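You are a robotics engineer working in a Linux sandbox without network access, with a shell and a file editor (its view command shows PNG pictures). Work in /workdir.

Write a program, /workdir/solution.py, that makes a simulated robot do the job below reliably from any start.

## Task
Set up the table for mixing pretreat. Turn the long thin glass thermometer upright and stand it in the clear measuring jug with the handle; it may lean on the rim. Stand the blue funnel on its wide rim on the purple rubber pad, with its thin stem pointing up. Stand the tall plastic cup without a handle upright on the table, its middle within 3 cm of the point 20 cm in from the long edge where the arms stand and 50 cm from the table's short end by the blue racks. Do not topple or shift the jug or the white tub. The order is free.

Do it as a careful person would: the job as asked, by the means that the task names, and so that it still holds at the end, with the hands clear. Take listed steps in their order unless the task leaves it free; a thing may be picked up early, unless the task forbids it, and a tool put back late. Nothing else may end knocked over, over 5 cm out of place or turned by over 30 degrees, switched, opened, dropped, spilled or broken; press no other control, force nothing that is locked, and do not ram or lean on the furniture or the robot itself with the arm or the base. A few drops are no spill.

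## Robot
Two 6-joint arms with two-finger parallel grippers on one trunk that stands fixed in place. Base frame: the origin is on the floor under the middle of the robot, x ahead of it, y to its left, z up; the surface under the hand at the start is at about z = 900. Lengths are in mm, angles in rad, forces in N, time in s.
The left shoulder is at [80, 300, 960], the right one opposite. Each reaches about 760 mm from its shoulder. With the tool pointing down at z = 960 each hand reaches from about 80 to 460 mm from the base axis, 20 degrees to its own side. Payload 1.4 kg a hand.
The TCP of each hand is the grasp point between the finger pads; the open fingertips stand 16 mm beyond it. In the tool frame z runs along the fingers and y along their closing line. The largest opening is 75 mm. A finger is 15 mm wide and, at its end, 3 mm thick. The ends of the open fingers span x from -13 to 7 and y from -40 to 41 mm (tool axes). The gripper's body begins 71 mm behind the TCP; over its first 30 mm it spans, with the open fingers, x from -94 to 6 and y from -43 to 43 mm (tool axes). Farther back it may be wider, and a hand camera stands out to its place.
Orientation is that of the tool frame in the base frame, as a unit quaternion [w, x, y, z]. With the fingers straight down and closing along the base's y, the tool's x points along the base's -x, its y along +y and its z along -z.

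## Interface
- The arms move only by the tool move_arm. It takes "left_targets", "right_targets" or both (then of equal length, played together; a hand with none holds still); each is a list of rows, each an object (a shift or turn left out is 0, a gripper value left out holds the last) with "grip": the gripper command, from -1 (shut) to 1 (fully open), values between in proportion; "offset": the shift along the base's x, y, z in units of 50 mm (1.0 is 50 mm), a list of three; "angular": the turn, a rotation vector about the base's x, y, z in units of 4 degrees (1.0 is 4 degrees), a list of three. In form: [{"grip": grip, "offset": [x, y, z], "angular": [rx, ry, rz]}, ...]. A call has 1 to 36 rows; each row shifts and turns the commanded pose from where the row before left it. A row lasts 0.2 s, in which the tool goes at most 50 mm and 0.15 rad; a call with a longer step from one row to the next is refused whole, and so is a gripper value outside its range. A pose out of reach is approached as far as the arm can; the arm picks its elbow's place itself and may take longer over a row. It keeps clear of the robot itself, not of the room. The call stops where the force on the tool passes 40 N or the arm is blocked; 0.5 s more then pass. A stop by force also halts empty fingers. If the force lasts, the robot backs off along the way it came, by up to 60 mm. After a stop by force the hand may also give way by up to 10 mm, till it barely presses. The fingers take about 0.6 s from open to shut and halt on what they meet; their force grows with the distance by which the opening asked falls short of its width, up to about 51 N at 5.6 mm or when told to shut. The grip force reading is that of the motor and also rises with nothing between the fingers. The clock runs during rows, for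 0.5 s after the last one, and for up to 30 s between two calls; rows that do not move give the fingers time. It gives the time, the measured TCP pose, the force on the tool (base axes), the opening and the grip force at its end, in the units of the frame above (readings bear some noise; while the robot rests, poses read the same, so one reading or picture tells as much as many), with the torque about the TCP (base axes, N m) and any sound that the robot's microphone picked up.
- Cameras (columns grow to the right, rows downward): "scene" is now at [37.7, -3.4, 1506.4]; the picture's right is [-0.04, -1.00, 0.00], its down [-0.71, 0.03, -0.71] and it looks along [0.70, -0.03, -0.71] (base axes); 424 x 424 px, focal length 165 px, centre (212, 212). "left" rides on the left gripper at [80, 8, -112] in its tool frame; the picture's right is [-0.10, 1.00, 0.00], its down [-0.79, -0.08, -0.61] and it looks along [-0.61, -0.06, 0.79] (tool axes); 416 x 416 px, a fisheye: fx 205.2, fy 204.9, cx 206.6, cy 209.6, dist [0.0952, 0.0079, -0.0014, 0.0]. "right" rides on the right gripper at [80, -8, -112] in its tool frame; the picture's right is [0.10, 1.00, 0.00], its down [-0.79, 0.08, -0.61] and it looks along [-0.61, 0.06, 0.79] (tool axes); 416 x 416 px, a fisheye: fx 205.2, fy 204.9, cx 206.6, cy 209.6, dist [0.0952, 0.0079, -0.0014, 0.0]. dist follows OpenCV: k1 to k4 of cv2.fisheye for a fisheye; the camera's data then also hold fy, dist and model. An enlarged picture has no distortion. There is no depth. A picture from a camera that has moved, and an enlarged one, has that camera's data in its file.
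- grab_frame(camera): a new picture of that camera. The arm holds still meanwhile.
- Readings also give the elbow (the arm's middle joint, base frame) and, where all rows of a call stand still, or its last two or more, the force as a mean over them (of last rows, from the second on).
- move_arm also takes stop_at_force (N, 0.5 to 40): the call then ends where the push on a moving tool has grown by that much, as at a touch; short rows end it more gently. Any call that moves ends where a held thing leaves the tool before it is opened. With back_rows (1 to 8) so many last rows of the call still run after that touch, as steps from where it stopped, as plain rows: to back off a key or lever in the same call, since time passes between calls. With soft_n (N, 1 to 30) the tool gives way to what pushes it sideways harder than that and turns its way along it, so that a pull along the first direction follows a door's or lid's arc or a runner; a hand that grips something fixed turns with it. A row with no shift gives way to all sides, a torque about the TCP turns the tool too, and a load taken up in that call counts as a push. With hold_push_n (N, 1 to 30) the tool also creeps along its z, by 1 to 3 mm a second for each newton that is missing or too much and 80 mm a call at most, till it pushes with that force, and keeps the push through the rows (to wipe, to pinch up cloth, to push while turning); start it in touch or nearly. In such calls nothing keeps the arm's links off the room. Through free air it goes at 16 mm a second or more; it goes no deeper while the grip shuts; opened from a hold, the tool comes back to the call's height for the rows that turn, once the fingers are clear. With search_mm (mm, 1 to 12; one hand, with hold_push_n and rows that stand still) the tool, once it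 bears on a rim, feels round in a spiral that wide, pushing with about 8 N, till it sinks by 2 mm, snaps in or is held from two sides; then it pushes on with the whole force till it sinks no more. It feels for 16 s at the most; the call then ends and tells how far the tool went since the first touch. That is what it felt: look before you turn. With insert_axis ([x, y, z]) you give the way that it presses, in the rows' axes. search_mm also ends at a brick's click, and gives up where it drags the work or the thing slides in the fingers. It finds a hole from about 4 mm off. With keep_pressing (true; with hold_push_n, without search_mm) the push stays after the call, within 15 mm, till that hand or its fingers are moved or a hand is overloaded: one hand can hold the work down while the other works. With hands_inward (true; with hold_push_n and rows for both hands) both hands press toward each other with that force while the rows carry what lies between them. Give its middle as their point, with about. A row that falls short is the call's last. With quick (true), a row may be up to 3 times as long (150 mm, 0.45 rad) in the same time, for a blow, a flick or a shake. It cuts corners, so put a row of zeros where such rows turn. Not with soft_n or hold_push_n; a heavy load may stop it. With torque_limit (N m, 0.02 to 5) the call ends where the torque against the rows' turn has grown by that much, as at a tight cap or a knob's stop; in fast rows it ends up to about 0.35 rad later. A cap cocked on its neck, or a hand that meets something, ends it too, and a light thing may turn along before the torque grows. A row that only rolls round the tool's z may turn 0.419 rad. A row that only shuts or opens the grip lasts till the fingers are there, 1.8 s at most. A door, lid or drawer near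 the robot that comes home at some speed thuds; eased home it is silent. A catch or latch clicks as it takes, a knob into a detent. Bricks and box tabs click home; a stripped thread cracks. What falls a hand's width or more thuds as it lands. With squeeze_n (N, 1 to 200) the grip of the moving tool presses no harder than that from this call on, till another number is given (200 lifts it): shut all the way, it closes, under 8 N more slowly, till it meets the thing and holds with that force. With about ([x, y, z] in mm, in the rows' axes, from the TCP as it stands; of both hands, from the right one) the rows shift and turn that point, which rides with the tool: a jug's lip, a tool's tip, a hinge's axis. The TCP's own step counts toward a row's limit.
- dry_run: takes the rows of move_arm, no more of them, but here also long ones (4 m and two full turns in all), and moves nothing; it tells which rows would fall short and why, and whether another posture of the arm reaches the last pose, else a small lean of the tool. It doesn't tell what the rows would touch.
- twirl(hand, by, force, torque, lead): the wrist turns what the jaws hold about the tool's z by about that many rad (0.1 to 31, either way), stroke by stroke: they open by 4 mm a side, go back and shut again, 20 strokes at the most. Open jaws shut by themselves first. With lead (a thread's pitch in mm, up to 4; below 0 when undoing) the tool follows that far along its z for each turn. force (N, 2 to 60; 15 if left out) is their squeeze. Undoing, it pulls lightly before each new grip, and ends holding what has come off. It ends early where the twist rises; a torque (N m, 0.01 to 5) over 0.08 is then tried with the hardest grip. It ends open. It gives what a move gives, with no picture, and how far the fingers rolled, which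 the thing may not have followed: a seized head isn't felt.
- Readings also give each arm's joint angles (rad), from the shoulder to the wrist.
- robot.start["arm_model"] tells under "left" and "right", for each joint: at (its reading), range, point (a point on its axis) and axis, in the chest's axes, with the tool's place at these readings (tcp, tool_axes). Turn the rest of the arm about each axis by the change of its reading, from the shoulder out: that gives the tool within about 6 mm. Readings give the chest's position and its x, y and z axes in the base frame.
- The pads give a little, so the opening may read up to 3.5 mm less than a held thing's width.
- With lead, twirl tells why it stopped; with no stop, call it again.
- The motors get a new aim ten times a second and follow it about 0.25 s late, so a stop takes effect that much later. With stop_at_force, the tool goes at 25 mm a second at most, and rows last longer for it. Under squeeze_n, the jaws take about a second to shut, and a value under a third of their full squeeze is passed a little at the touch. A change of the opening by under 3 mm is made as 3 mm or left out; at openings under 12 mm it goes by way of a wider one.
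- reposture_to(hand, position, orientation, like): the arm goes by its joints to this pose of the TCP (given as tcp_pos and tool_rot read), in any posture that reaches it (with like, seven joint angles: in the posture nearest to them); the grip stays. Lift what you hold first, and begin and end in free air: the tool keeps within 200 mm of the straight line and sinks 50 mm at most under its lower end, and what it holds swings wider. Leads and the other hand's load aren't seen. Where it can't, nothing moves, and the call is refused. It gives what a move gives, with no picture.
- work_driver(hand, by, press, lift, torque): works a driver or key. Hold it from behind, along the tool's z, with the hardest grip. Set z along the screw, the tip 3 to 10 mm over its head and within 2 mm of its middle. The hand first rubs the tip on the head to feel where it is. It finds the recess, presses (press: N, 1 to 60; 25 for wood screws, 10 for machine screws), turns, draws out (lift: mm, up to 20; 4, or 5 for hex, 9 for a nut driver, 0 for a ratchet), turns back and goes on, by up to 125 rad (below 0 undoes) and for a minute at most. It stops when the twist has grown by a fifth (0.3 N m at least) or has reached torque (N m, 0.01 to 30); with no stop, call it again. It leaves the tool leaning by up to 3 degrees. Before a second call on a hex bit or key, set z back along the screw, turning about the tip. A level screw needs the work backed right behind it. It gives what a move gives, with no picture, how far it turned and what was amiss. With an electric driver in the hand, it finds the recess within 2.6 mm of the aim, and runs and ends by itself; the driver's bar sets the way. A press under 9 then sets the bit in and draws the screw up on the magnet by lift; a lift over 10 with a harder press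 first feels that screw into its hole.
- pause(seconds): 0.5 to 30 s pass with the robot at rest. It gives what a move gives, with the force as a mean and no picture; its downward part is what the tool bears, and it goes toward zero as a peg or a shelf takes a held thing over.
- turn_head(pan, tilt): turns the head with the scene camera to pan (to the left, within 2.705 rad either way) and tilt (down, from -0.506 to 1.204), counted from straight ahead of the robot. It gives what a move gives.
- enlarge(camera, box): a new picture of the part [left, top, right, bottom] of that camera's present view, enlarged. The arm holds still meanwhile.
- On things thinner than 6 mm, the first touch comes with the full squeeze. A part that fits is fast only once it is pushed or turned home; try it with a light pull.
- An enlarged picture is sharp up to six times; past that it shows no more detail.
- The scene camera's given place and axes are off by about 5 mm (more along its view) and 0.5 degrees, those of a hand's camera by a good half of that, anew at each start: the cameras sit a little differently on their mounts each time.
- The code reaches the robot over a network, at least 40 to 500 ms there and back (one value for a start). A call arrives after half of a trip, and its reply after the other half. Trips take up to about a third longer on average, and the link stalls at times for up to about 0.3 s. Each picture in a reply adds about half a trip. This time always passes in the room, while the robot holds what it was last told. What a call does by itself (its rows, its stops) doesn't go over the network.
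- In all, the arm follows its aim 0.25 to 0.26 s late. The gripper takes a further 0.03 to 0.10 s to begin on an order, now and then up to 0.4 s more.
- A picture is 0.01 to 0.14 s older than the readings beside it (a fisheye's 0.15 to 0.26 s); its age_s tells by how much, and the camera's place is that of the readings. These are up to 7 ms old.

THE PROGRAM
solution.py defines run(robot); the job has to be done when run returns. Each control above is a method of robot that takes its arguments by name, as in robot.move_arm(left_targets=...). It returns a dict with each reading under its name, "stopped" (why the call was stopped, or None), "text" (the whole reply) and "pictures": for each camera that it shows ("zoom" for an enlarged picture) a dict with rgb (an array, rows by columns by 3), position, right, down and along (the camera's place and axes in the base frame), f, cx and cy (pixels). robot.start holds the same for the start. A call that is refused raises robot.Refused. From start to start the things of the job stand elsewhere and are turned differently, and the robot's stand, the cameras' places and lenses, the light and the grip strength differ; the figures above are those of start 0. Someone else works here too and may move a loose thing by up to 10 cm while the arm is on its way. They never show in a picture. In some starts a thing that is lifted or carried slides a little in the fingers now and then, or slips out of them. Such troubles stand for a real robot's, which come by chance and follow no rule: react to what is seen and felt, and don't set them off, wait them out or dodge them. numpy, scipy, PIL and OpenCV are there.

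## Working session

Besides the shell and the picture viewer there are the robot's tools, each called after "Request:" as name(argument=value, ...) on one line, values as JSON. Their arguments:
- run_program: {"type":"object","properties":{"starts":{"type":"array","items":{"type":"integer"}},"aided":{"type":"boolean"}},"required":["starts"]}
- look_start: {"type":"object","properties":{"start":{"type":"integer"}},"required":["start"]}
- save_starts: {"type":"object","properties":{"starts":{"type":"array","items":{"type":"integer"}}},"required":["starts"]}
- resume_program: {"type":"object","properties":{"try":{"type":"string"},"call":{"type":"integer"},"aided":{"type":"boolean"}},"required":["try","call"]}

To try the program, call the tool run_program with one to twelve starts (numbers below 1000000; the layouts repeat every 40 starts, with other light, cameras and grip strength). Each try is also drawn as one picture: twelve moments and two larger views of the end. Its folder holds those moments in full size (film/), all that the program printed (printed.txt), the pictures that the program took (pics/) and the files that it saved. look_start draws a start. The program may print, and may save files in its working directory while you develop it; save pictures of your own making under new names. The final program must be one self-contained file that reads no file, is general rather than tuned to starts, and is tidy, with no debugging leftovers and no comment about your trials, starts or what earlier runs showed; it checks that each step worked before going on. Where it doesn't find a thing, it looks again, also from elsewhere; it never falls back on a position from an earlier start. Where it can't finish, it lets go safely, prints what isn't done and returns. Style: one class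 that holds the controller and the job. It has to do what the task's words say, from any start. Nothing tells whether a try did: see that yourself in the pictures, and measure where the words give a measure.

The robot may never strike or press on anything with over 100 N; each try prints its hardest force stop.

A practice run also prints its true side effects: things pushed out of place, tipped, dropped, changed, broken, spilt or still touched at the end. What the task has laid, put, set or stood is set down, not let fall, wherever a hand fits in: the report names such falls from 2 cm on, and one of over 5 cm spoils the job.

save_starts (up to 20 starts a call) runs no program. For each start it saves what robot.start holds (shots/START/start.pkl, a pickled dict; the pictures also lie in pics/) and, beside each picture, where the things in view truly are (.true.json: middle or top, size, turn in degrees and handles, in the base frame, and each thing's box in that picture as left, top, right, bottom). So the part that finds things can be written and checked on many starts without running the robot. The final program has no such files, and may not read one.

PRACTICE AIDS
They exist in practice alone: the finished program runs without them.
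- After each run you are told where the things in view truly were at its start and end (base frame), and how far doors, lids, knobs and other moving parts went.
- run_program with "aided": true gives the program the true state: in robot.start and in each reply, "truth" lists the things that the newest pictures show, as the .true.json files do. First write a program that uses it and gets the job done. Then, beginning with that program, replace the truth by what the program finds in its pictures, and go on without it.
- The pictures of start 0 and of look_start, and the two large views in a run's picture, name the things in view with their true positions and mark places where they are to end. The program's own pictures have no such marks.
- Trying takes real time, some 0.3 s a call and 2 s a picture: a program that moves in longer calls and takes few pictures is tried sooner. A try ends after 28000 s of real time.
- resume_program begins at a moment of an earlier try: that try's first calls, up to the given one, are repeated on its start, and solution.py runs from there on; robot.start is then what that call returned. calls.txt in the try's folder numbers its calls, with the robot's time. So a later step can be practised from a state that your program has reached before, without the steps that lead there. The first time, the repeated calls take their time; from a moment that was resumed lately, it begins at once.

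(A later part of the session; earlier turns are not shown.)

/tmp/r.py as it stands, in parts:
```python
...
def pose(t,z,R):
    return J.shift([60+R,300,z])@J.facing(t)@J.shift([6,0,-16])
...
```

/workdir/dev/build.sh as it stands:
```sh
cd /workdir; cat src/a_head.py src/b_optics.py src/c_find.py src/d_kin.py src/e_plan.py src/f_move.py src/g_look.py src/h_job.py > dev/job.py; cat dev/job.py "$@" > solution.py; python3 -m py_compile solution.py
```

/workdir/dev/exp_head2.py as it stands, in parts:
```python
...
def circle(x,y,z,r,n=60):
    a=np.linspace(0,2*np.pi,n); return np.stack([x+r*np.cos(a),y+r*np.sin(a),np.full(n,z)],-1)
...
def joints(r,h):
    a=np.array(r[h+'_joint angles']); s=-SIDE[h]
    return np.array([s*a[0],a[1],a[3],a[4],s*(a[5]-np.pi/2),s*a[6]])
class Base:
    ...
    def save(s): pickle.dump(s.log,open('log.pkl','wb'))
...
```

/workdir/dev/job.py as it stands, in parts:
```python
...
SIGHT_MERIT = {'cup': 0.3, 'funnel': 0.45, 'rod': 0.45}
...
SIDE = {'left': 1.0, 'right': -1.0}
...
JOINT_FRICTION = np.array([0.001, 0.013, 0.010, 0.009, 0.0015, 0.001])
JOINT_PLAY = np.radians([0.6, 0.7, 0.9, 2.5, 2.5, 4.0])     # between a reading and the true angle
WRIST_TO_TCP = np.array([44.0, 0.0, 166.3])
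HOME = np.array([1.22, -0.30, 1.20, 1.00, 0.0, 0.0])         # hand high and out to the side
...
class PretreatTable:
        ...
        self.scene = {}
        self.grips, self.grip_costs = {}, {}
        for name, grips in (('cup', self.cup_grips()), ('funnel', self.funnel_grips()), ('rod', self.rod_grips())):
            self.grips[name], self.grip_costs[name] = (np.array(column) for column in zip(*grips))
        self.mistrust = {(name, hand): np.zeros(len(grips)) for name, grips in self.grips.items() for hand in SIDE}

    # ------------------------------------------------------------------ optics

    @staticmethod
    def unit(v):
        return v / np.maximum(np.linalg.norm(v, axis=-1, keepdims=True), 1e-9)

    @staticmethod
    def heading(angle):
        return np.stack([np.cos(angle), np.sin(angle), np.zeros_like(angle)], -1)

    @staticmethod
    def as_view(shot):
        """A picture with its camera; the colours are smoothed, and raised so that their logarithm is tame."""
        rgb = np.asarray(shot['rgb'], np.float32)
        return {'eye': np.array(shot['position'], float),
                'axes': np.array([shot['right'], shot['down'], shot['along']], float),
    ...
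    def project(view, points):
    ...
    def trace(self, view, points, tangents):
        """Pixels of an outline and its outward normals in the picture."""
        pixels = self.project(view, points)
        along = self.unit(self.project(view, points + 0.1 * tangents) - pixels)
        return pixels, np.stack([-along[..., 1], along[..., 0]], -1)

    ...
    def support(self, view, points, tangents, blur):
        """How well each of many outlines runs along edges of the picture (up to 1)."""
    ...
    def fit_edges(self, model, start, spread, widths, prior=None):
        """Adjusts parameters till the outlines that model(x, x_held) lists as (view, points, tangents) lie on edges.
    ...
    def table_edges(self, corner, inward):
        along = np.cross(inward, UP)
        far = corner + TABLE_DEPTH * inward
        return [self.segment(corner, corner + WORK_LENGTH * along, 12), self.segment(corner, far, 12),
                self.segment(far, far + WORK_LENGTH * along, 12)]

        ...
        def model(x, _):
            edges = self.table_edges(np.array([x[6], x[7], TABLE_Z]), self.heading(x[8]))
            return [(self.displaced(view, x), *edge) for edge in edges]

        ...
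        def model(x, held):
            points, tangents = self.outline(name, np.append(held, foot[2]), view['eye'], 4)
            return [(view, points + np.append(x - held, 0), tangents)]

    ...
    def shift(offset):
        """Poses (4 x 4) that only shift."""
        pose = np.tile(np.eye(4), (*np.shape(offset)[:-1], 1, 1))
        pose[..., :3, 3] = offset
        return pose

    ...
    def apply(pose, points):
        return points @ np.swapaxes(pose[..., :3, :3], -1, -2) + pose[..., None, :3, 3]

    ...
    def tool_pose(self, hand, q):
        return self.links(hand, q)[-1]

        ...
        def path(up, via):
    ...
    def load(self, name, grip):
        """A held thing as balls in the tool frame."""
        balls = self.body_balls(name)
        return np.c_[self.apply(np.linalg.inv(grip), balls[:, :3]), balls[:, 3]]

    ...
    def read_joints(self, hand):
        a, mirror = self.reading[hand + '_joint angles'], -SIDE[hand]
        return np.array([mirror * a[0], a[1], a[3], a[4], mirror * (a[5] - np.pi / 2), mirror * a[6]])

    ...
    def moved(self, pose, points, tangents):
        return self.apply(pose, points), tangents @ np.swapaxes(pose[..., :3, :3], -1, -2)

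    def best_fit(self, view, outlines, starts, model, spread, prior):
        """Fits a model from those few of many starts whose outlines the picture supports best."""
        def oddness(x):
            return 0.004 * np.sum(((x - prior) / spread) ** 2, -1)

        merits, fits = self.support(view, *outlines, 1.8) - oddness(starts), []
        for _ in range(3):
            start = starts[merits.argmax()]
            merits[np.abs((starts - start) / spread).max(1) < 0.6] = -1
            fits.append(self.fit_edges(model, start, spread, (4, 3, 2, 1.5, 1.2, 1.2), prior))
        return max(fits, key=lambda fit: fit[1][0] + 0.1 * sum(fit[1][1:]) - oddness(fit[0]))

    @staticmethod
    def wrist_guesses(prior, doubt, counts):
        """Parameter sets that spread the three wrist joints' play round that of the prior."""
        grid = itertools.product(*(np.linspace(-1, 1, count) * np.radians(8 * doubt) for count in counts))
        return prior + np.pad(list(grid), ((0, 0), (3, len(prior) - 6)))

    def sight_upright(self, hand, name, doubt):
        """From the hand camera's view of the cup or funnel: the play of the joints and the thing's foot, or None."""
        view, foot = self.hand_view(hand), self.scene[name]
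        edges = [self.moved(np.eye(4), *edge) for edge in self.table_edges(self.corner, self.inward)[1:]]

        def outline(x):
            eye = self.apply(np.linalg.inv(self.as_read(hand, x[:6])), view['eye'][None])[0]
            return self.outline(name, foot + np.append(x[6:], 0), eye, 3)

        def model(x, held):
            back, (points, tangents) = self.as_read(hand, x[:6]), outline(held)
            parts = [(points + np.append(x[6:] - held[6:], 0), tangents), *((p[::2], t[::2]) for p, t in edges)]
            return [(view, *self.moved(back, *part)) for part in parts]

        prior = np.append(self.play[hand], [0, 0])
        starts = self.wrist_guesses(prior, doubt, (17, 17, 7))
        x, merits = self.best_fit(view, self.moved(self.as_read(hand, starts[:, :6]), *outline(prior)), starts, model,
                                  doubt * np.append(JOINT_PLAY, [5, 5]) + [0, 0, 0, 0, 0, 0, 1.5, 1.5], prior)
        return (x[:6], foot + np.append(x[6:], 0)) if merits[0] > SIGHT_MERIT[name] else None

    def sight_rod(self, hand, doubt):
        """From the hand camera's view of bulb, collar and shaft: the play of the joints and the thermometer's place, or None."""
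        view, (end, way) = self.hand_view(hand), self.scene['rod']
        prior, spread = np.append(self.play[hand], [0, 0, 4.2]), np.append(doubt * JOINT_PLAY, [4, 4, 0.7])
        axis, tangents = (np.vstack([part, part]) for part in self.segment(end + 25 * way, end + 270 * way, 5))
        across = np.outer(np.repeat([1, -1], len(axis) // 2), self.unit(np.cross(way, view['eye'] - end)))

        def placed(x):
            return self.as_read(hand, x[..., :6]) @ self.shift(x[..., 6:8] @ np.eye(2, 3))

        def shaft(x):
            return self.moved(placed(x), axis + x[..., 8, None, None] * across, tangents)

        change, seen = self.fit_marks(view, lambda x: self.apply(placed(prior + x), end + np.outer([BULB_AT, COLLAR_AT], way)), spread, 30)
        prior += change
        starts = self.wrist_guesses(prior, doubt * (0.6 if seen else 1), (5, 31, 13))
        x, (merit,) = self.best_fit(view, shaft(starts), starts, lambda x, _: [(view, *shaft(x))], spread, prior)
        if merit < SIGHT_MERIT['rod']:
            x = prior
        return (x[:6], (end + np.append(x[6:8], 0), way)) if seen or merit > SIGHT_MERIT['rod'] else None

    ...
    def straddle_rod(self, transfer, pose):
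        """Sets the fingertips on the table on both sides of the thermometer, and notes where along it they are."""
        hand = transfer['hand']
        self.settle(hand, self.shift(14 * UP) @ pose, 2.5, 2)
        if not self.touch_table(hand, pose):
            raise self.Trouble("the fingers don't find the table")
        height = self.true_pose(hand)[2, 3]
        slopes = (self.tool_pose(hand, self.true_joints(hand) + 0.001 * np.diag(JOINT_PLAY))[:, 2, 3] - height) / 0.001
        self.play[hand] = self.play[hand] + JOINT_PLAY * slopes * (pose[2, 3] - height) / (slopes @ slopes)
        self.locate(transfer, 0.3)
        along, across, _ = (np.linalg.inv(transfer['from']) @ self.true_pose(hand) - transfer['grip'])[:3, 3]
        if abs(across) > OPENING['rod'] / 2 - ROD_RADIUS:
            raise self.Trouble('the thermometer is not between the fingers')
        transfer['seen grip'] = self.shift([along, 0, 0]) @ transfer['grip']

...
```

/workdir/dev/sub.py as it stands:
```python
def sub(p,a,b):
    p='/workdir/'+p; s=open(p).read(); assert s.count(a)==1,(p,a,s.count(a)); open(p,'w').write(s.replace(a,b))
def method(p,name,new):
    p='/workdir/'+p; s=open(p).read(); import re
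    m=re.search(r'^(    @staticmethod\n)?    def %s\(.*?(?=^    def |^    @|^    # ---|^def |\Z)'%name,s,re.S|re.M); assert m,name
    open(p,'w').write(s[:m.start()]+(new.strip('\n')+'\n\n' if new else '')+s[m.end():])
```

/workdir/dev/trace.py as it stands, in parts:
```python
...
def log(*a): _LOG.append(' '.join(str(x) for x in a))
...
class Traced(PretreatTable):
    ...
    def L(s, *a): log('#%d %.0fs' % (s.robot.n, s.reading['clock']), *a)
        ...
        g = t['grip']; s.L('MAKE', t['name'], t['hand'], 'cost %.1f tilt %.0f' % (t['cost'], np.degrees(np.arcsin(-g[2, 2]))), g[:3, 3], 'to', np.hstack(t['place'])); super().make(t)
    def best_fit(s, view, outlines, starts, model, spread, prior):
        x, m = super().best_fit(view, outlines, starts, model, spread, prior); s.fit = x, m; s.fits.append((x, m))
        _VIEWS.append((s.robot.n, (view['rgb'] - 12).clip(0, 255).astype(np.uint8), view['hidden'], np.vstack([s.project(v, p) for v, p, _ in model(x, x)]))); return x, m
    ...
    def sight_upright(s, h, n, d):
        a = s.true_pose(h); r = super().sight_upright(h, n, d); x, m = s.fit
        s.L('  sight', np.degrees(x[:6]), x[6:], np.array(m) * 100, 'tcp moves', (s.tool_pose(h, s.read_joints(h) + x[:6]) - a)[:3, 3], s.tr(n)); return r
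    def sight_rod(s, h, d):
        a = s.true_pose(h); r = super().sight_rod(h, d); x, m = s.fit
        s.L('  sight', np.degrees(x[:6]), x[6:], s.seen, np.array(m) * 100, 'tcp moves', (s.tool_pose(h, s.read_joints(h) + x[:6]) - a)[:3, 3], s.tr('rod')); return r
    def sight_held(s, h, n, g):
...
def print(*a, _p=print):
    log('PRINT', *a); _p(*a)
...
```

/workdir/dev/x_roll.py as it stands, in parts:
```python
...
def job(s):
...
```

```bash
cd /workdir && python3 - <<'EOF'
import pickle,numpy as np
np.set_printoptions(precision=3,suppress=True,linewidth=200)
S=pickle.load(open('runs/020_start22/states.pkl','rb'))
for n,h,v,st,rd in S:
    if n in (23,25,27,45): print(n,rd['text'][:900],'\n')
J=pickle.load(open('runs/020_start2/joints.pkl','rb'))
for n,h,q0,aim,q,f,w in J:
    if 19<=n<=26 : print(n,aim,q,np.round(f))
EOF
```

```text
23 clock: 45.5
left_tcp_pos: [810.7, 117.1, 945.3]
left_tool_rot: [0.528, 0.616, 0.44, 0.386]
left_contact_force: [-13.7, 4.9, 1.5]
left_torque: [-0.08, -0.09, -0.02]
left_width: 0.0
left_gripper_force: 41.1
left_joint angles: [0.29, 1.422, 0.0, 0.464, -0.171, 1.541, -1.585]
left_elbow: [328.9, 219.9, 998.9]
right_tcp_pos: [166.2, -592.1, 1291.1]
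right_tool_rot: [0.476, 0.467, 0.668, -0.332]
right_contact_force: [0.3, -0.6, 0.4]
right_torque: [0.02, -0.01, 0.0]
right_width: 20.3
right_gripper_force: 0.0
right_joint angles: [-1.223, -0.297, 0.0, 1.201, 1.0, 1.567, 0.0]
right_elbow: [41.1, -246.0, 1211.9]
left joints allow a turn about the tool's z of: [0.349, -0.349]
chest position: [-0.0, -0.2, 960.0]
chest axes: [[1.0, 0.0, 0.0], [0.0, 1.0, 0.0], [0.0, 0.0, 1.0]]
head pan, tilt: [-0.002, 0.81] 

25 clock: 48.5
left_tcp_pos: [816.1, 125.5, 951.5]
left_tool_rot: [0.532, 0.611, 0.439, 0.388]
left_contact_force: [-1.8, 0.7, 0.6]
left_torque: [0.05, -0.02, 0.06]
left_width: 0.0
left_gripper_force: 40.4
left_joint angles: [0.274, 1.482, 0.0, 0.33, -0.108, 1.527, -1.583]
left_elbow: [332.1, 222.9, 983.1]
right_tcp_pos: [166.3, -592.1, 1291.1]
right_tool_rot: [0.476, 0.466, 0.668, -0.332]
right_contact_force: [0.1, -0.1, 1.0]
right_torque: [-0.01, 0.02, -0.02]
right_width: 20.3
right_gripper_force: 0.1
right_joint angles: [-1.223, -0.297, 0.0, 1.201, 1.0, 1.567, 0.0]
right_elbow: [41.1, -246.0, 1211.9]
left joints allow a turn about the tool's z of: [0.349, -0.175]
chest position: [-0.0, -0.2, 960.0]
chest axes: [[1.0, 0.0, 0.0], [0.0, 1.0, 0.0], [0.0, 0.0, 1.0]]
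head pan, tilt: [-0.002, 0.81] 

27 clock: 52.3
left_tcp_pos: [791.2, 158.3, 979.6]
left_tool_rot: [0.566, 0.59, 0.419, 0.396]
left_contact_force: [-0.7, -2.2, 0.2]
left_torque: [-0.22, 0.23, 0.2]
left_width: 0.0
left_gripper_force: 40.9
left_joint angles: [0.223, 1.145, 0.0, 0.979, -0.506, 1.452, -1.569]
left_elbow: [314.0, 242.1, 1068.9]
right_tcp_pos: [166.4, -592.1, 1291.1]
right_tool_rot: [0.476, 0.466, 0.668, -0.332]
right_contact_force: [-0.8, 0.1, 0.6]
right_torque: [0.02, -0.01, 0.05]
right_width: 20.3
right_gripper_force: 0.0
right_joint angles: [-1.223, -0.297, 0.0, 1.201, 1.0, 1.567, 0.0]
right_elbow: [41.1, -246.0, 1211.9]
left joints allow a turn about the tool's z of: [0.349, -3.665]
chest position: [-0.1, -0.2, 960.0]
chest axes: [[1.0, 0.0, 0.0001], [0.0, 1.0, 0.0001], [-0.0001, -0.0001, 1.0]]
head pan, tilt: [-0.002, 0.81] 

45 clock: 90.9
left_tcp_pos: [790.7, 151.5, 982.9]
left_tool_rot: [0.557, 0.575, 0.434, 0.414]
left_contact_force: [-4.6, 0.0, 1.6]
left_torque: [-0.29, 0.22, 0.19]
left_width: 0.0
left_gripper_force: 40.7
left_joint angles: [0.253, 1.161, 0.0, 0.946, -0.499, 1.539, -1.566]
left_elbow: [314.1, 235.0, 1065.0]
right_tcp_pos: [166.5, -592.0, 1291.1]
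right_tool_rot: [0.476, 0.466, 0.668, -0.332]
right_contact_force: [-1.1, -0.7, 0.8]
right_torque: [0.03, -0.01, 0.0]
right_width: 20.3
right_gripper_force: 0.1
right_joint angles: [-1.222, -0.297, 0.0, 1.201, 1.0, 1.567, 0.0]
right_elbow: [41.1, -246.0, 1211.9]
left joints allow a turn about the tool's z of: [0.349, -3.491]
chest position: [-0.1, -0.2, 960.0]
chest axes: [[1.0, 0.0, 0.0001], [0.0, 1.0, 0.0001], [-0.0001, -0.0001, 1.0]]
head pan, tilt: [-0.002, 0.81] 

19 [-0.286  1.463  0.345 -0.158 -0.026  1.467] [-0.29   1.471  0.305 -0.141 -0.031  1.468] [-4.  2.  2.]
20 [-0.282  1.448  0.392 -0.18  -0.022  1.467] [-0.286  1.471  0.314 -0.141 -0.029  1.468] [-3.  1.  2.]
22 [-0.268  1.438  0.376 -0.178 -0.008  1.47 ] [-0.274  1.468  0.351 -0.155 -0.019  1.468] [-7.  0. -0.]
24 [-0.178  1.062  1.137 -0.562  0.081  1.478] [-0.183  1.086  1.119 -0.548  0.074  1.473] [14. -3. -3.]
26 [-0.211  0.846  1.564 -0.774  0.048  1.475] [-0.206  0.866  1.55  -0.757  0.054  1.475] [ 7. -1. -2.]
```

```bash
cd /workdir && cp dev/job.py dev/job_old.py && cat > /tmp/e2.py <<'EOF'
import sys; sys.path.insert(0,'dev')
from sub import *
sub('src/a_head.py','''JOINT_PLAY = np.radians([0.6, 0.7, 0.9, 2.5, 2.5, 4.0])     # between a reading and the true angle
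''','''# The independent ways in which the true joint angles stray from their readings, one standard deviation each.
PLAY_MODES = np.radians([[0.5, 0, 0, 0, 0, 0], [0, 2.5, -3.3, 2.8, 0, 0], [0, 0.45, 0.2, 0, 0, 0],
                         [0, 0, 0, 1.1, 0, 0], [0.35, 0, 0, 0, 1.8, 0], [0, 0, 0, 0, 0, 3.5]])
''')
method('src/g_look.py','as_read','''
    def strayed(self, hand, modes):
        """The play of the joints, changed by so much in each of its modes."""
        return self.play[hand] + modes @ PLAY_MODES

    def as_read(self, hand, modes):
        """What takes true points to where the readings would put them, if the play is changed that way."""
        q = self.read_joints(hand)
        return self.tool_pose(hand, q) @ np.linalg.inv(self.tool_pose(hand, q + self.strayed(hand, modes)))
''')
method('src/g_look.py','best_fit','''
    def best_fit(self, view, outlines, starts, model, spread, prior, width=4.0):
        """Fits a model from those few of many starts whose outlines the picture supports best, seeking edges that far."""
        def oddness(x):
            return 0.004 * np.sum(((x - prior) / spread) ** 2, -1)

        merits, fits = self.support(view, *outlines, 0.9 + width / 4.5) - oddness(starts), []
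        for _ in range(int(width) - 1):
            start = starts[merits.argmax()]
            merits[np.abs((starts - start) / spread).max(1) < 0.6] = -1
            fits.append(self.fit_edges(model, start, spread, [*np.arange(width, 1.5, -1), 1.5, 1.2, 1.2], prior))
        return max(fits, key=lambda fit: fit[1][0] + 0.1 * sum(fit[1][1:]) - oddness(fit[0]))
''')
method('src/g_look.py','wrist_guesses','''
    @staticmethod
    def guesses(prior, spread, count):
        """Parameter sets that are strewn round the prior."""
        return prior + spread * np.random.default_rng(0).normal(size=(count, len(prior)))
''')
method('src/g_look.py','sight_upright','''
    def sight_upright(self, hand, name, doubt):
        """From the hand camera's view of the cup or funnel: the play of the joints and the thing's foot, or None."""
        view, foot = self.hand_view(hand), self.scene[name]
        edges = [(points[::2], tangents[::2]) for points, tangents in self.table_edges(self.corner, self.inward)[1:]]

        def outline(x):
            eye = self.apply(np.linalg.inv(self.as_read(hand, x[:6])), view['eye'][None])[0]
            return self.outline(name, foot, eye - np.append(x[6:], 0), 3)

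        def parts(x, held):
            back = self.as_read(hand, x[..., :6])
            return [self.moved(back @ self.shift(x[..., 6:] @ np.eye(2, 3)), *outline(held))] + [self.moved(back, *edge) for edge in edges]

        prior, spread = np.zeros(8), np.append([doubt] * 6, [5 * doubt + 1.5] * 2)
        starts = self.guesses(prior, spread, int(5000 * doubt))
        outlines = [np.concatenate(column, 1) for column in zip(*parts(starts, prior))]
        x, merits = self.best_fit(view, outlines, starts, lambda x, held: [(view, *part) for part in parts(x, held)],
                                  spread, prior, 3 + 5 * doubt)
        return (self.strayed(hand, x[:6]), foot + np.append(x[6:], 0)) if merits[0] > SIGHT_MERIT[name] else None
''')
sub('src/g_look.py','''prior, spread = np.append(self.play[hand], [0, 0, 4.2]), np.append(doubt * JOINT_PLAY, [4, 4, 0.7])''','''prior, spread = np.append(np.zeros(8), 4.2), np.append([doubt] * 6, [4, 4, 0.7])''')
sub('src/g_look.py','''starts = self.wrist_guesses(prior, doubt * (0.6 if seen else 1), (5, 31, 13))''','''starts = self.guesses(prior, spread * (0.6 if seen else 1), 2000)''')
sub('src/g_look.py','''return (x[:6], (end + np.append(x[6:8], 0), way)) if seen''','''return (self.strayed(hand, x[:6]), (end + np.append(x[6:8], 0), way)) if seen''')
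sub('src/h_job.py','''0.001 * np.diag(JOINT_PLAY))''','''0.001 * PLAY_MODES)''')
sub('src/h_job.py','''self.play[hand] = self.play[hand] + JOINT_PLAY * slopes * (pose[2, 3] - height) / (slopes @ slopes)''','''self.play[hand] = self.strayed(hand, slopes * (pose[2, 3] - height) / (slopes @ slopes))''')
sub('dev/trace.py','''def best_fit(s, view, outlines, starts, model, spread, prior):
        x, m = super().best_fit(view, outlines, starts, model, spread, prior)''','''def best_fit(s, view, outlines, starts, model, *a):
        x, m = super().best_fit(view, outlines, starts, model, *a)''')
sub('dev/trace.py','''s.L('  sight', np.degrees(x[:6]), x[6:], np.array(m) * 100, 'tcp moves', (s.tool_pose(h, s.read_joints(h) + x[:6])''','''s.L('  sight', np.degrees(s.strayed(h, x[:6])), x[6:], (np.array(m) * 100).round(), 'tcp moves', (s.tool_pose(h, s.read_joints(h) + s.strayed(h, x[:6]))''')
sub('dev/trace.py','''s.L('  sight', np.degrees(x[:6]), x[6:], s.seen, np.array(m) * 100, 'tcp moves', (s.tool_pose(h, s.read_joints(h) + x[:6])''','''s.L('  sight', np.degrees(s.strayed(h, x[:6])), x[6:], s.seen, (np.array(m) * 100).round(), 'tcp moves', (s.tool_pose(h, s.read_joints(h) + s.strayed(h, x[:6]))''')
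EOF
python3 /tmp/e2.py && sh dev/build.sh dev/trace.py && cat > dev/t24.py <<'EOF'
# replay the sightings of runs with the current code, chaining play and place within a transfer
import sys,re,pickle,json,time,numpy as np
np.set_printoptions(precision=1,suppress=True,linewidth=200)
exec(open('dev/job.py').read())
class T(PretreatTable):
    def hand_view(s,h): return s.v
    def best_fit(s,*a): s.fit=super().best_fit(*a); return s.fit
for run in sys.argv[1:]:
    S={n:r for n,*r in pickle.load(open(f'runs/{run}/states.pkl','rb'))}; name='cup'; first=True; k=0
    for l in open(f'runs/{run}/log.txt'):
        m=re.search(r'MAKE (\w+)',l)
        if m: name=m.group(1)
        if 'SURVEY' in l: k=0
        m=re.match(r'#(\d+) \S+ +sight (.*)TRUE (\[.*?\]) y(\S+)',l)
        if not m or k>1: continue
        h,v,st,rd=S[int(m.group(1))]
        if k==0: J=T.__new__(T); J.__dict__.update(st); J.play={a:np.zeros(6) for a in SIDE}
        J.reading=rd; J.v=dict(v,rgb=v['rgb'].astype(np.float32)); t=time.time(); d=0.2 if k else 1.0
        r=J.sight_rod(h,d) if name=='rod' else J.sight_upright(h,name,d)
        c=np.array(json.loads(m.group(3))); w=J.heading(np.radians(float(m.group(4))))
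        if r: J.play[h],J.scene[name]=r
        e=(J.scene[name][0]+150*J.scene[name][1] if name=='rod' else J.scene[name]+(10*w if name=='funnel' else 0))-c
        old=re.findall(r'\[([^\]]*)\] tcp',m.group(2))[0].split()[0]
        print(run[9:],m.group(1),name[0],h[0],np.degrees(J.play[h]),'err',e[:2],(100*np.array(J.fit[1])).round().astype(int),'old',old,'' if r else 'NONE','%.1fs'%(time.time()-t),flush=True); k+=1
EOF
export OMP_NUM_THREADS=1 OPENBLAS_NUM_THREADS=1
python3 dev/t24.py 018_start22 020_start22 020_start2 017_start3 017_start6 017_start7 > /tmp/a.txt 2>&1 & python3 dev/t24.py 017_start8 017_start9 017_start10 017_start11 017_start12 > /tmp/b.txt 2>&1; wait; cat /tmp/a.txt /tmp/b.txt | sed 's/ \+/ /g; s/\[ /[/g'
```

```text
22 16 c l [0.2 -2.7 3.9 -4. 0.9 1.7] err [4.1 -1.2] [57 93 65] old 39.9 1.3s
22 18 c l [0.2 -2.6 3.8 -3.9 0.8 1.7] err [5.5 -0.8] [63 88 63] old 43.9 0.3s
22 16 c l [-0.2 -1.7 2.5 -3.3 -0.4 1.5] err [2.7 2.5] [51 0 46] old 36.3 1.2s
22 19 c l [-0.3 -1.6 2.5 -3.3 -0.4 1.4] err [4.9 3.8] [56 0 39] old 28.8 0.2s
22 35 c l [-0.2 -1.6 2.5 -3.5 -0.3 1.6] err [2.9 1.9] [53 0 41] old 26.7 1.2s
22 37 c l [-0.2 -1.5 2.4 -3.4 -0.4 1.7] err [4.6 2.2] [60 0 36] old 22.5 0.3s
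22 53 c l [0.5 -2.6 3.7 -3.4 1.5 2.3] err [3.8 -2.9] [53 98 27] old 33.7 1.2s
22 55 c l [0.5 -2.5 3.6 -3.3 1.5 2.4] err [4.5 -3.1] [56 99 21] old 27.3 0.3s
2 14 c l [0. 0.3 -0.2 0.6 -0.7 5.6] err [-0. 4.3] [55 13 57] old 54.6 1.1s
2 18 c l [0. 0.6 -0.5 0.8 -0.6 5.7] err [0.3 5.2] [63 0 52] old 63.6 0.3s
2 33 c l [-0. 0.3 -0.1 0.4 -0.4 5.6] err [0.3 1.9] [63 98 61] old 63.5 1.1s
2 35 c l [-0.1 0.4 -0.2 0.4 -0.1 5.6] err [0.8 2.9] [69 88 48] old 68.8 0.3s
2 50 c l [-0. 0.5 -0.3 0.4 0.1 5.2] err [-0.3 3.2] [63 43 25] old 48.7 1.2s
2 53 c l [0. 0.5 -0.4 0.5 0. 5. ] err [0. 3.5] [63 36 22] old 39.2 0.2s
2 68 c l [-0. 0.3 0. 0.2 0.1 5.5] err [-0.2 2.6] [62 98 39] old 61.5 1.1s
2 70 c l [0. 0.2 0. 0.2 0.2 5.7] err [-0.5 3.1] [65 96 40] old 65.9 0.2s
3 12 f l [-0. -1.7 2.2 -1.8 -0.1 4.3] err [6.7 -0.6] [91 0 67] old 91.4 1.2s
3 15 f l [-0.1 -1.6 2.1 -1.8 -0.1 4.4] err [8.1 0.8] [88 0 71] old 89.2 0.2s
3 35 r l [-0.2 -0.3 0.2 -0.5 -0.5 3.4] err [1.8 0.8] [71] old 71. 0.1s
3 38 r l [-0.2 -0.2 0.2 -0.5 -0.5 3.7] err [4. 3.8] [72] old 71.6 0.1s
3 64 c l [0. -1.3 1.6 -1.3 -0.4 3.9] err [7.8 -1.9] [82 90 79] old 82.1 1.2s
3 68 c l [0. -0.9 1.1 -1.1 -0.5 3.9] err [9.6 -1.9] [84 76 75] old 84.4 0.2s
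6 14 r r [0.2 0.3 -0.5 0.8 -1.1 0.6] err [-7.4 1. ] [74] old 74.9 0.1s
6 17 r r [0.2 0.3 -0.5 0.8 -1.1 0.6] err [66.6 13. ] [1] old 0.6 NONE 0.1s
6 25 f r [0.3 -0.5 1. -1.1 0.1 -0.6] err [-5.6 0.8] [88 97 79] old 87.6 1.1s
6 28 f r [0.3 -0.5 0.9 -1.1 -0. -0.7] err [-4.2 -1.9] [80 95 59] old 80.9 0.2s
6 50 r l [-0.1 4.3 -4.9 5.1 -0.6 -3.4] err [-8.5 2.7] [76] old 56.7 0.1s
6 52 r l [-0.2 4.5 -5.1 5.4 -0.6 -3.6] err [-5.4 2. ] [79] old 48.3 0.1s
6 69 r l [-0.1 3.8 -4.5 5.1 -0.7 -3.2] err [-7.3 1.7] [70] old 70. 0.1s
6 73 r l [-0.1 4. -4.6 5.3 -0.8 -3.8] err [-6.3 1.6] [82] old 82.7 0.1s
6 86 r l [-0.1 4. -4.6 4.8 -0.7 -3.5] err [-8.7 2.7] [77] old 58.8 0.1s
6 89 r l [-0.2 4.5 -5.2 5.3 -0.8 -3.6] err [-4.2 -0.7] [79] old 48.8 0.1s
6 98 r l [-0.1 3.8 -4.5 5.1 -0.8 -3.2] err [-7.6 1.7] [73] old 72. 0.1s
6 102 r l [-0.1 4.1 -4.7 5.2 -1.2 -6.8] err [-16. 7.5] [43] old 40.2 0.1s
6 135 r r [0.1 -0.2 0.2 0.2 -1.2 -0.7] err [-6. 0.5] [75] old 74.7 0.2s
6 138 r r [0.1 -0.3 0.3 0.1 -1.3 -0.3] err [-4.7 -1. ] [69] old 69.5 0.1s
6 166 c l [0.7 3.3 -4.2 4.3 -0.5 -3.2] err [-3.2 7.4] [79 98 70] old 77.6 1.2s
6 169 c l [0.7 3.2 -4.1 4.3 -0.4 -3.3] err [-3.5 7.6] [71 99 47] old 70.8 0.2s
7 14 f l [0. -0.9 2. -2.2 -0.4 -0.3] err [7.2 0.8] [91 0 91] old 90.6 1.1s
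7 16 f l [-0. -0.7 1.8 -2.1 -0.4 -0.2] err [7.2 2.3] [87 0 68] old 87.5 0.3s
7 38 c l [-0.1 -1.2 1.4 -1.5 -0.8 -1. ] err [4.6 1. ] [80 95 86] old 80. 1.2s
7 40 c l [-0.1 -1.2 1.4 -1.5 -0.8 -1. ] err [-83.4 -23. ] [8 99 80] old 8.3 NONE 0.2s
7 48 c l [-0. -0.9 1. -1.1 -0.6 -1.1] err [5.5 0.7] [79 92 72] old 79.1 1.0s
7 50 c l [-0. -0.7 0.9 -1.1 -0.7 -1.1] err [6. 1.] [71 99 59] old 70.6 0.2s
7 72 r l [-0. -0.1 0.1 -0.4 -0.7 0.8] err [2.4 1.2] [36] old 76.2 0.1s
7 74 r l [-0. -0.1 0.1 -0.4 -0.7 -0. ] err [3.7 1.1] [62] old 57.5 0.1s
7 92 r r [-0.1 0.5 -0.5 0.8 -0.2 1.5] err [4.8 2.2] [66] old 65.6 0.1s
7 94 r r [-0.1 0.5 -0.6 0.8 -0.1 1.4] err [0.7 3.4] [59] old 58.4 0.1s
8 12 f l [0.1 2.8 -3.3 3.7 -1.4 0.4] err [-3.7 -2.6] [90 0 71] old 89.8 1.2s
8 15 f l [0.1 2.8 -3.3 3.8 -1.4 0.4] err [-3.9 -2.2] [87 0 76] old 87.6 0.3s
8 36 r l [0. -0.4 0.4 -0.5 -0.1 -0.1] err [-4. 4.1] [55] old 55. 0.1s
8 38 r l [0. 0.8 -0.8 0.8 -0.5 -0. ] err [-7.2 -10.7] [54] old 54.5 0.2s
8 71 c l [0.1 3. -4.4 4.6 -1.5 0.2] err [-4.8 2.8] [71 97 62] old 67.6 1.2s
8 74 c l [0.2 2.9 -4.4 4.7 -1.4 0. ] err [-5.3 3.1] [66 94 46] old 63.7 0.3s
9 14 f l [0.2 3.3 -3.9 4.2 -1.8 -1.7] err [0.5 -2. ] [92 49 67] old 91.4 1.2s
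9 16 f l [0.3 3.1 -3.9 4.2 -1.8 -1.7] err [0. -2.9] [90 0 66] old 89.9 0.3s
9 37 r r [-0. 0.8 -0.9 1.2 0.7 0.4] err [2.4 4.6] [19] old 21.2 0.1s
9 39 r r [-0. 0.9 -0.9 1.3 0.7 -0.7] err [4.5 3.5] [61] old 60.9 0.1s
9 63 r r [-0.1 1.2 -1.1 2.1 1.3 -0.7] err [2.8 4.5] [66] old 65.5 0.2s
9 65 r r [-0.1 1.2 -1.1 2.1 1.3 -0.9] err [1.7 3.7] [63] old 63.3 0.1s
9 83 r r [0.1 1.3 -1.3 2.2 1.6 -0.6] err [2. 4.6] [70] old 71.1 0.2s
9 85 r r [0.1 1.3 -1.3 2.2 1.6 -0.7] err [0.9 4.2] [68] old 68.3 0.1s
9 113 c l [0.5 3.2 -4.5 4.8 -0.8 -1.5] err [-1.3 2.7] [77 99 65] old 67.6 1.1s
9 116 c l [0.6 3.1 -4.4 4.8 -0.8 -1.6] err [-1.7 3. ] [68 97 54] old 62. 0.2s
10 14 f l [-0.2 -2.5 3.5 -3.5 -0.5 0.4] err [5.3 4.4] [93 23 67] old 92.2 1.0s
10 22 f l [-0.1 -2.7 3.7 -3.6 -0.3 0.4] err [3.5 4.7] [92 20 64] old 92.2 1.0s
10 24 f l [-0.2 -2.4 3.5 -3.4 -0.3 0.4] err [5.3 7.1] [85 0 62] old 86.2 0.3s
10 43 c l [-0.1 -2.4 3.4 -3.4 -0.5 0.1] err [4.8 4.6] [75 83 74] old 75. 1.1s
10 45 c l [-0.2 -2. 3. -3.2 -0.8 -0.1] err [5.9 5.4] [72 93 56] old 71.9 0.2s
10 69 r r [-0.2 1.6 -1.9 2.3 1.2 4.3] err [0.5 6.2] [61] old 61.9 0.1s
10 73 r r [-0.2 1.8 -2. 2.5 1.2 4.1] err [0.2 7.8] [66] old 66.1 0.1s
10 95 r r [-0.2 0.2 -0.2 0.4 -0.5 4.3] err [1.6 2.8] [65] old 65.3 0.1s
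10 97 r r [-0.2 0.1 -0.1 0.3 -0.5 4.5] err [-0.4 3.9] [60] old 59.6 0.1s
11 12 f l [-0.2 -3.4 5.2 -5.6 -0.5 0.8] err [5.3 5.5] [93 0 72] old 92.5 1.1s
11 14 f l [-0.3 -3. 4.8 -5.2 -0.5 0.9] err [7.9 6.7] [88 0 62] old 90. 0.2s
11 33 r l [-0. -0.7 0.7 -1.3 0.1 2.1] err [0.6 3. ] [37] old 64.5 0.1s
11 35 r l [-0. -0.7 0.7 -1.2 0.1 2. ] err [2.6 2.3] [40] old 64.5 0.1s
11 54 c l [-0.2 -3.5 5.1 -5.3 -0.5 0.2] err [6.3 0.2] [84 94 90] old 83.2 1.1s
11 58 c l [-0.2 -2.7 4.5 -4.8 -0.9 -0.3] err [8.3 0.3] [71 77 50] old 73.8 0.2s
11 78 r r [-0. -0.5 0.4 -1.2 -1.7 1. ] err [3.7 -0.4] [71] old 71.2 0.1s
11 80 r r [-0. -0.6 0.4 -1.2 -1.7 1.3] err [5. 0.2] [66] old 65.4 0.1s
12 12 f r [-0. -1.4 2.2 -1.9 0.2 -0.4] err [0.9 -3.9] [87 84 76] old 87.6 1.0s
12 14 f r [-0. -0.6 1.3 -1.1 0.2 -0.4] err [1.6 -2.9] [83 88 65] old 83.5 0.2s
12 35 r l [-0.1 -0.4 0.3 -1.2 3.4 -1.4] err [-0.6 -1.2] [51] old 63.7 0.1s
12 37 r l [-0.1 -0.3 0.2 -1.1 3.5 0.1] err [0.9 -1.8] [71] old 73.5 0.1s
12 63 r r [-0. -0.9 1. -1. 0.8 -0.1] err [-3.4 -4.8] [53] old 54. 0.1s
12 65 r r [-0. -1.3 1.4 -1.5 1. -0.4] err [26. -28.5] [58] old 58.1 0.1s
12 76 r r [-0.1 -0.7 0.8 -1.1 -0. -0. ] err [-4.3 -6.2] [56] old 55.9 0.1s
12 78 r r [-0.1 -0.7 0.8 -1.1 0.1 -0.3] err [-2.6 -2.2] [60] old 60.3 0.1s
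12 109 c l [-0.6 -3.5 4.5 -4.4 0.3 1.3] err [8.4 -6.5] [72 88 88] old 69.4 1.1s
12 113 c l [-0.5 -1.8 2.5 -2.4 0.7 1.1] err [10.6 -7.6] [47 79 67] old 42.5 0.2s
12 122 c l [-0.5 -3.8 4.6 -4.3 0.6 1.6] err [3.7 -5.3] [74 89 79] old 64.3 1.2s
12 124 c l [-0.5 -2.9 3.8 -3.5 0.4 1. ] err [4.9 -3.3] [65 87 49] old 57. 0.2s
```

```bash
cd /workdir && sed -i 's/spread \* (0.6 if seen else 1), 2000)/spread * (0.7 if seen else 1), 10000)/' src/g_look.py && sh dev/build.sh dev/trace.py
export OMP_NUM_THREADS=1 OPENBLAS_NUM_THREADS=1
python3 dev/t24.py 017_start3 017_start6 017_start7 017_start8 > /tmp/a.txt 2>&1 & python3 dev/t24.py 017_start9 017_start10 017_start11 017_start12 > /tmp/b.txt 2>&1; wait; cat /tmp/a.txt /tmp/b.txt | grep " r [lr] " | sed 's/ \+/ /g; s/\[ /[/g' | awk '{print $1,$2,$(NF-4),$(NF-3),$(NF-2),$(NF-1)}' | tr '\n' ';'
```

```text
3 35 0.8] [71] old 71.;3 38 3.8] [72] old 71.6;6 14 ] [64] old 74.9;6 17 [1] old 0.6 NONE;6 50 2.7] [76] old 56.7;6 52 2.1] [79] old 48.3;6 69 2.1] [78] old 70.;6 73 3.8] [81] old 82.7;6 86 2.7] [77] old 58.8;6 89 -0.7] [79] old 48.8;6 98 2.2] [78] old 72.;6 102 6.7] [60] old 40.2;6 135 0.5] [75] old 74.7;6 138 ] [69] old 69.5;7 72 1.1] [53] old 76.2;7 74 1.2] [62] old 57.5;7 92 2.2] [66] old 65.6;7 94 3.3] [59] old 58.4;8 36 4.1] [55] old 55.;8 38 -10.7] [54] old 54.5;9 37 4.6] [19] old 21.2;9 39 3.5] [61] old 60.9;9 63 4.5] [66] old 65.5;9 65 3.7] [63] old 63.3;9 83 4.6] [70] old 71.1;9 85 4.2] [68] old 68.3;10 69 6.2] [61] old 61.9;10 73 7.8] [67] old 66.1;10 95 2.8] [65] old 65.3;10 97 3.9] [60] old 59.6;11 33 ] [37] old 64.5;11 35 2.3] [64] old 64.5;11 78 -1.6] [67] old 71.2;11 80 -0.7] [56] old 65.4;12 35 -1.7] [61] old 63.7;12 37 0.1] [70] old 73.5;12 63 -4.8] [53] old 54.;12 65 -28.5] [58] old 58.1;12 76 -6.2] [55] old 55.9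;12 78 -1.9] [60] old 60.3;
```

```bash
cd /workdir && grep -h "^#72 .*sight" runs/017_start7/log.txt; grep -h "^#33 .*sight" runs/017_start11/log.txt; grep -h "^#37 .*sight" runs/017_start9/log.txt;  grep -h "^#14 .*sight" runs/017_start6/log.txt; cat > dev/t25.py <<'EOF'
import sys,re,pickle,json,time,numpy as np
from PIL import Image
np.set_printoptions(precision=1,suppress=True,linewidth=200)
exec(open('dev/job.py').read())
class T(PretreatTable):
    def hand_view(s,h): return s.v
    def best_fit(s,view,o,st,model,*a):
        s.fit=x,m=super().best_fit(view,o,st,model,*a); s.px=np.vstack([s.project(v,p) for v,p,_ in model(x,x)]); return s.fit
    def fit_marks(s,*a): r=super().fit_marks(*a); s.seen=r[1]; return r
tiles=[]
for arg in sys.argv[1:]:
    run,n=arg.split(':'); h,v,st,rd={n:r for n,*r in pickle.load(open(f'runs/{run}/states.pkl','rb'))}[int(n)]
    J=T.__new__(T); J.__dict__.update(st); J.reading=rd; J.v=dict(v,rgb=v['rgb'].astype(np.float32)); J.sight_rod(h,1.0); print(arg,J.fit,J.seen)
    im=cv2.resize((J.v['rgb']-12).clip(0,255).astype(np.uint8),None,fx=2,fy=2,interpolation=cv2.INTER_CUBIC)
    for p in J.px[::3]: cv2.circle(im,tuple(int(2*a) for a in p),1,(255,0,0),-1)
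    tiles.append(im[:560,200:640])
Image.fromarray(np.hstack(tiles)).save('m.png')
EOF
python3 dev/t25.py 017_start7:72 017_start11:33 017_start9:37 017_start6:14
```

```text
#72 132s   sight [ 0.1 -0.  -0.1 -0.5 -0.7 -1. ] [-0.3 -0.3  4.1] ['yellow'] [76.2] tcp moves [2.4 1.4 0.4] TRUE [446.0, 36.0, 905.0] y100.0 t0 z[900.0, 911.0]
#33 68s   sight [-0.  -0.1 -0.2 -1.2  0.   0.3] [-0.4  0.3  4.3] ['yellow'] [64.5] tcp moves [ 4.9 -3.   1.5] TRUE [431.0, 5.0, 905.0] y88.0 t0 z[900.0, 911.0]
#37 75s   sight [-0.2  0.  -0.  -0.5  1.8 -1. ] [-0.7  0.8  5.6] ['yellow'] [21.2] tcp moves [ 6.  -4.6  0. ] TRUE [470.0, 1.0, 905.0] y-102.0 t0 z[900.0, 911.0]
#14 36s   sight [ 0.2 -0.   0.   0.7 -1.2  0.6] [ 0.6 -0.8  3.7] ['red'] [74.9] tcp moves [-5.5  3.9 -0.6] TRUE [596.0, -27.0, 905.0] y74.0 t0 z[900.0, 911.0]
017_start7:72 (array([ 0.4, -0.1, -0.2, -0.6, -0.5, -0.1, -2. , -0.9,  4.1]), [np.float64(0.5312433189706403)]) ['yellow']
017_start11:33 (array([-0. , -0.4, -0.4, -1. , -0.2,  1.1, -2.1,  1. ,  4. ]), [np.float64(0.37233025371533796)]) ['yellow']
017_start9:37 (array([-0.7, -0. ,  0. , -0.2,  0.9, -0.3, -1.8,  2.1,  4.1]), [np.float64(0.1898894002098124)]) ['yellow']
017_start6:14 (array([ 0.9,  0.1, -0. ,  0.3, -0.7, -0.7,  1.6, -2.2,  3.8]), [np.float64(0.6437578077059127)]) ['red']
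```

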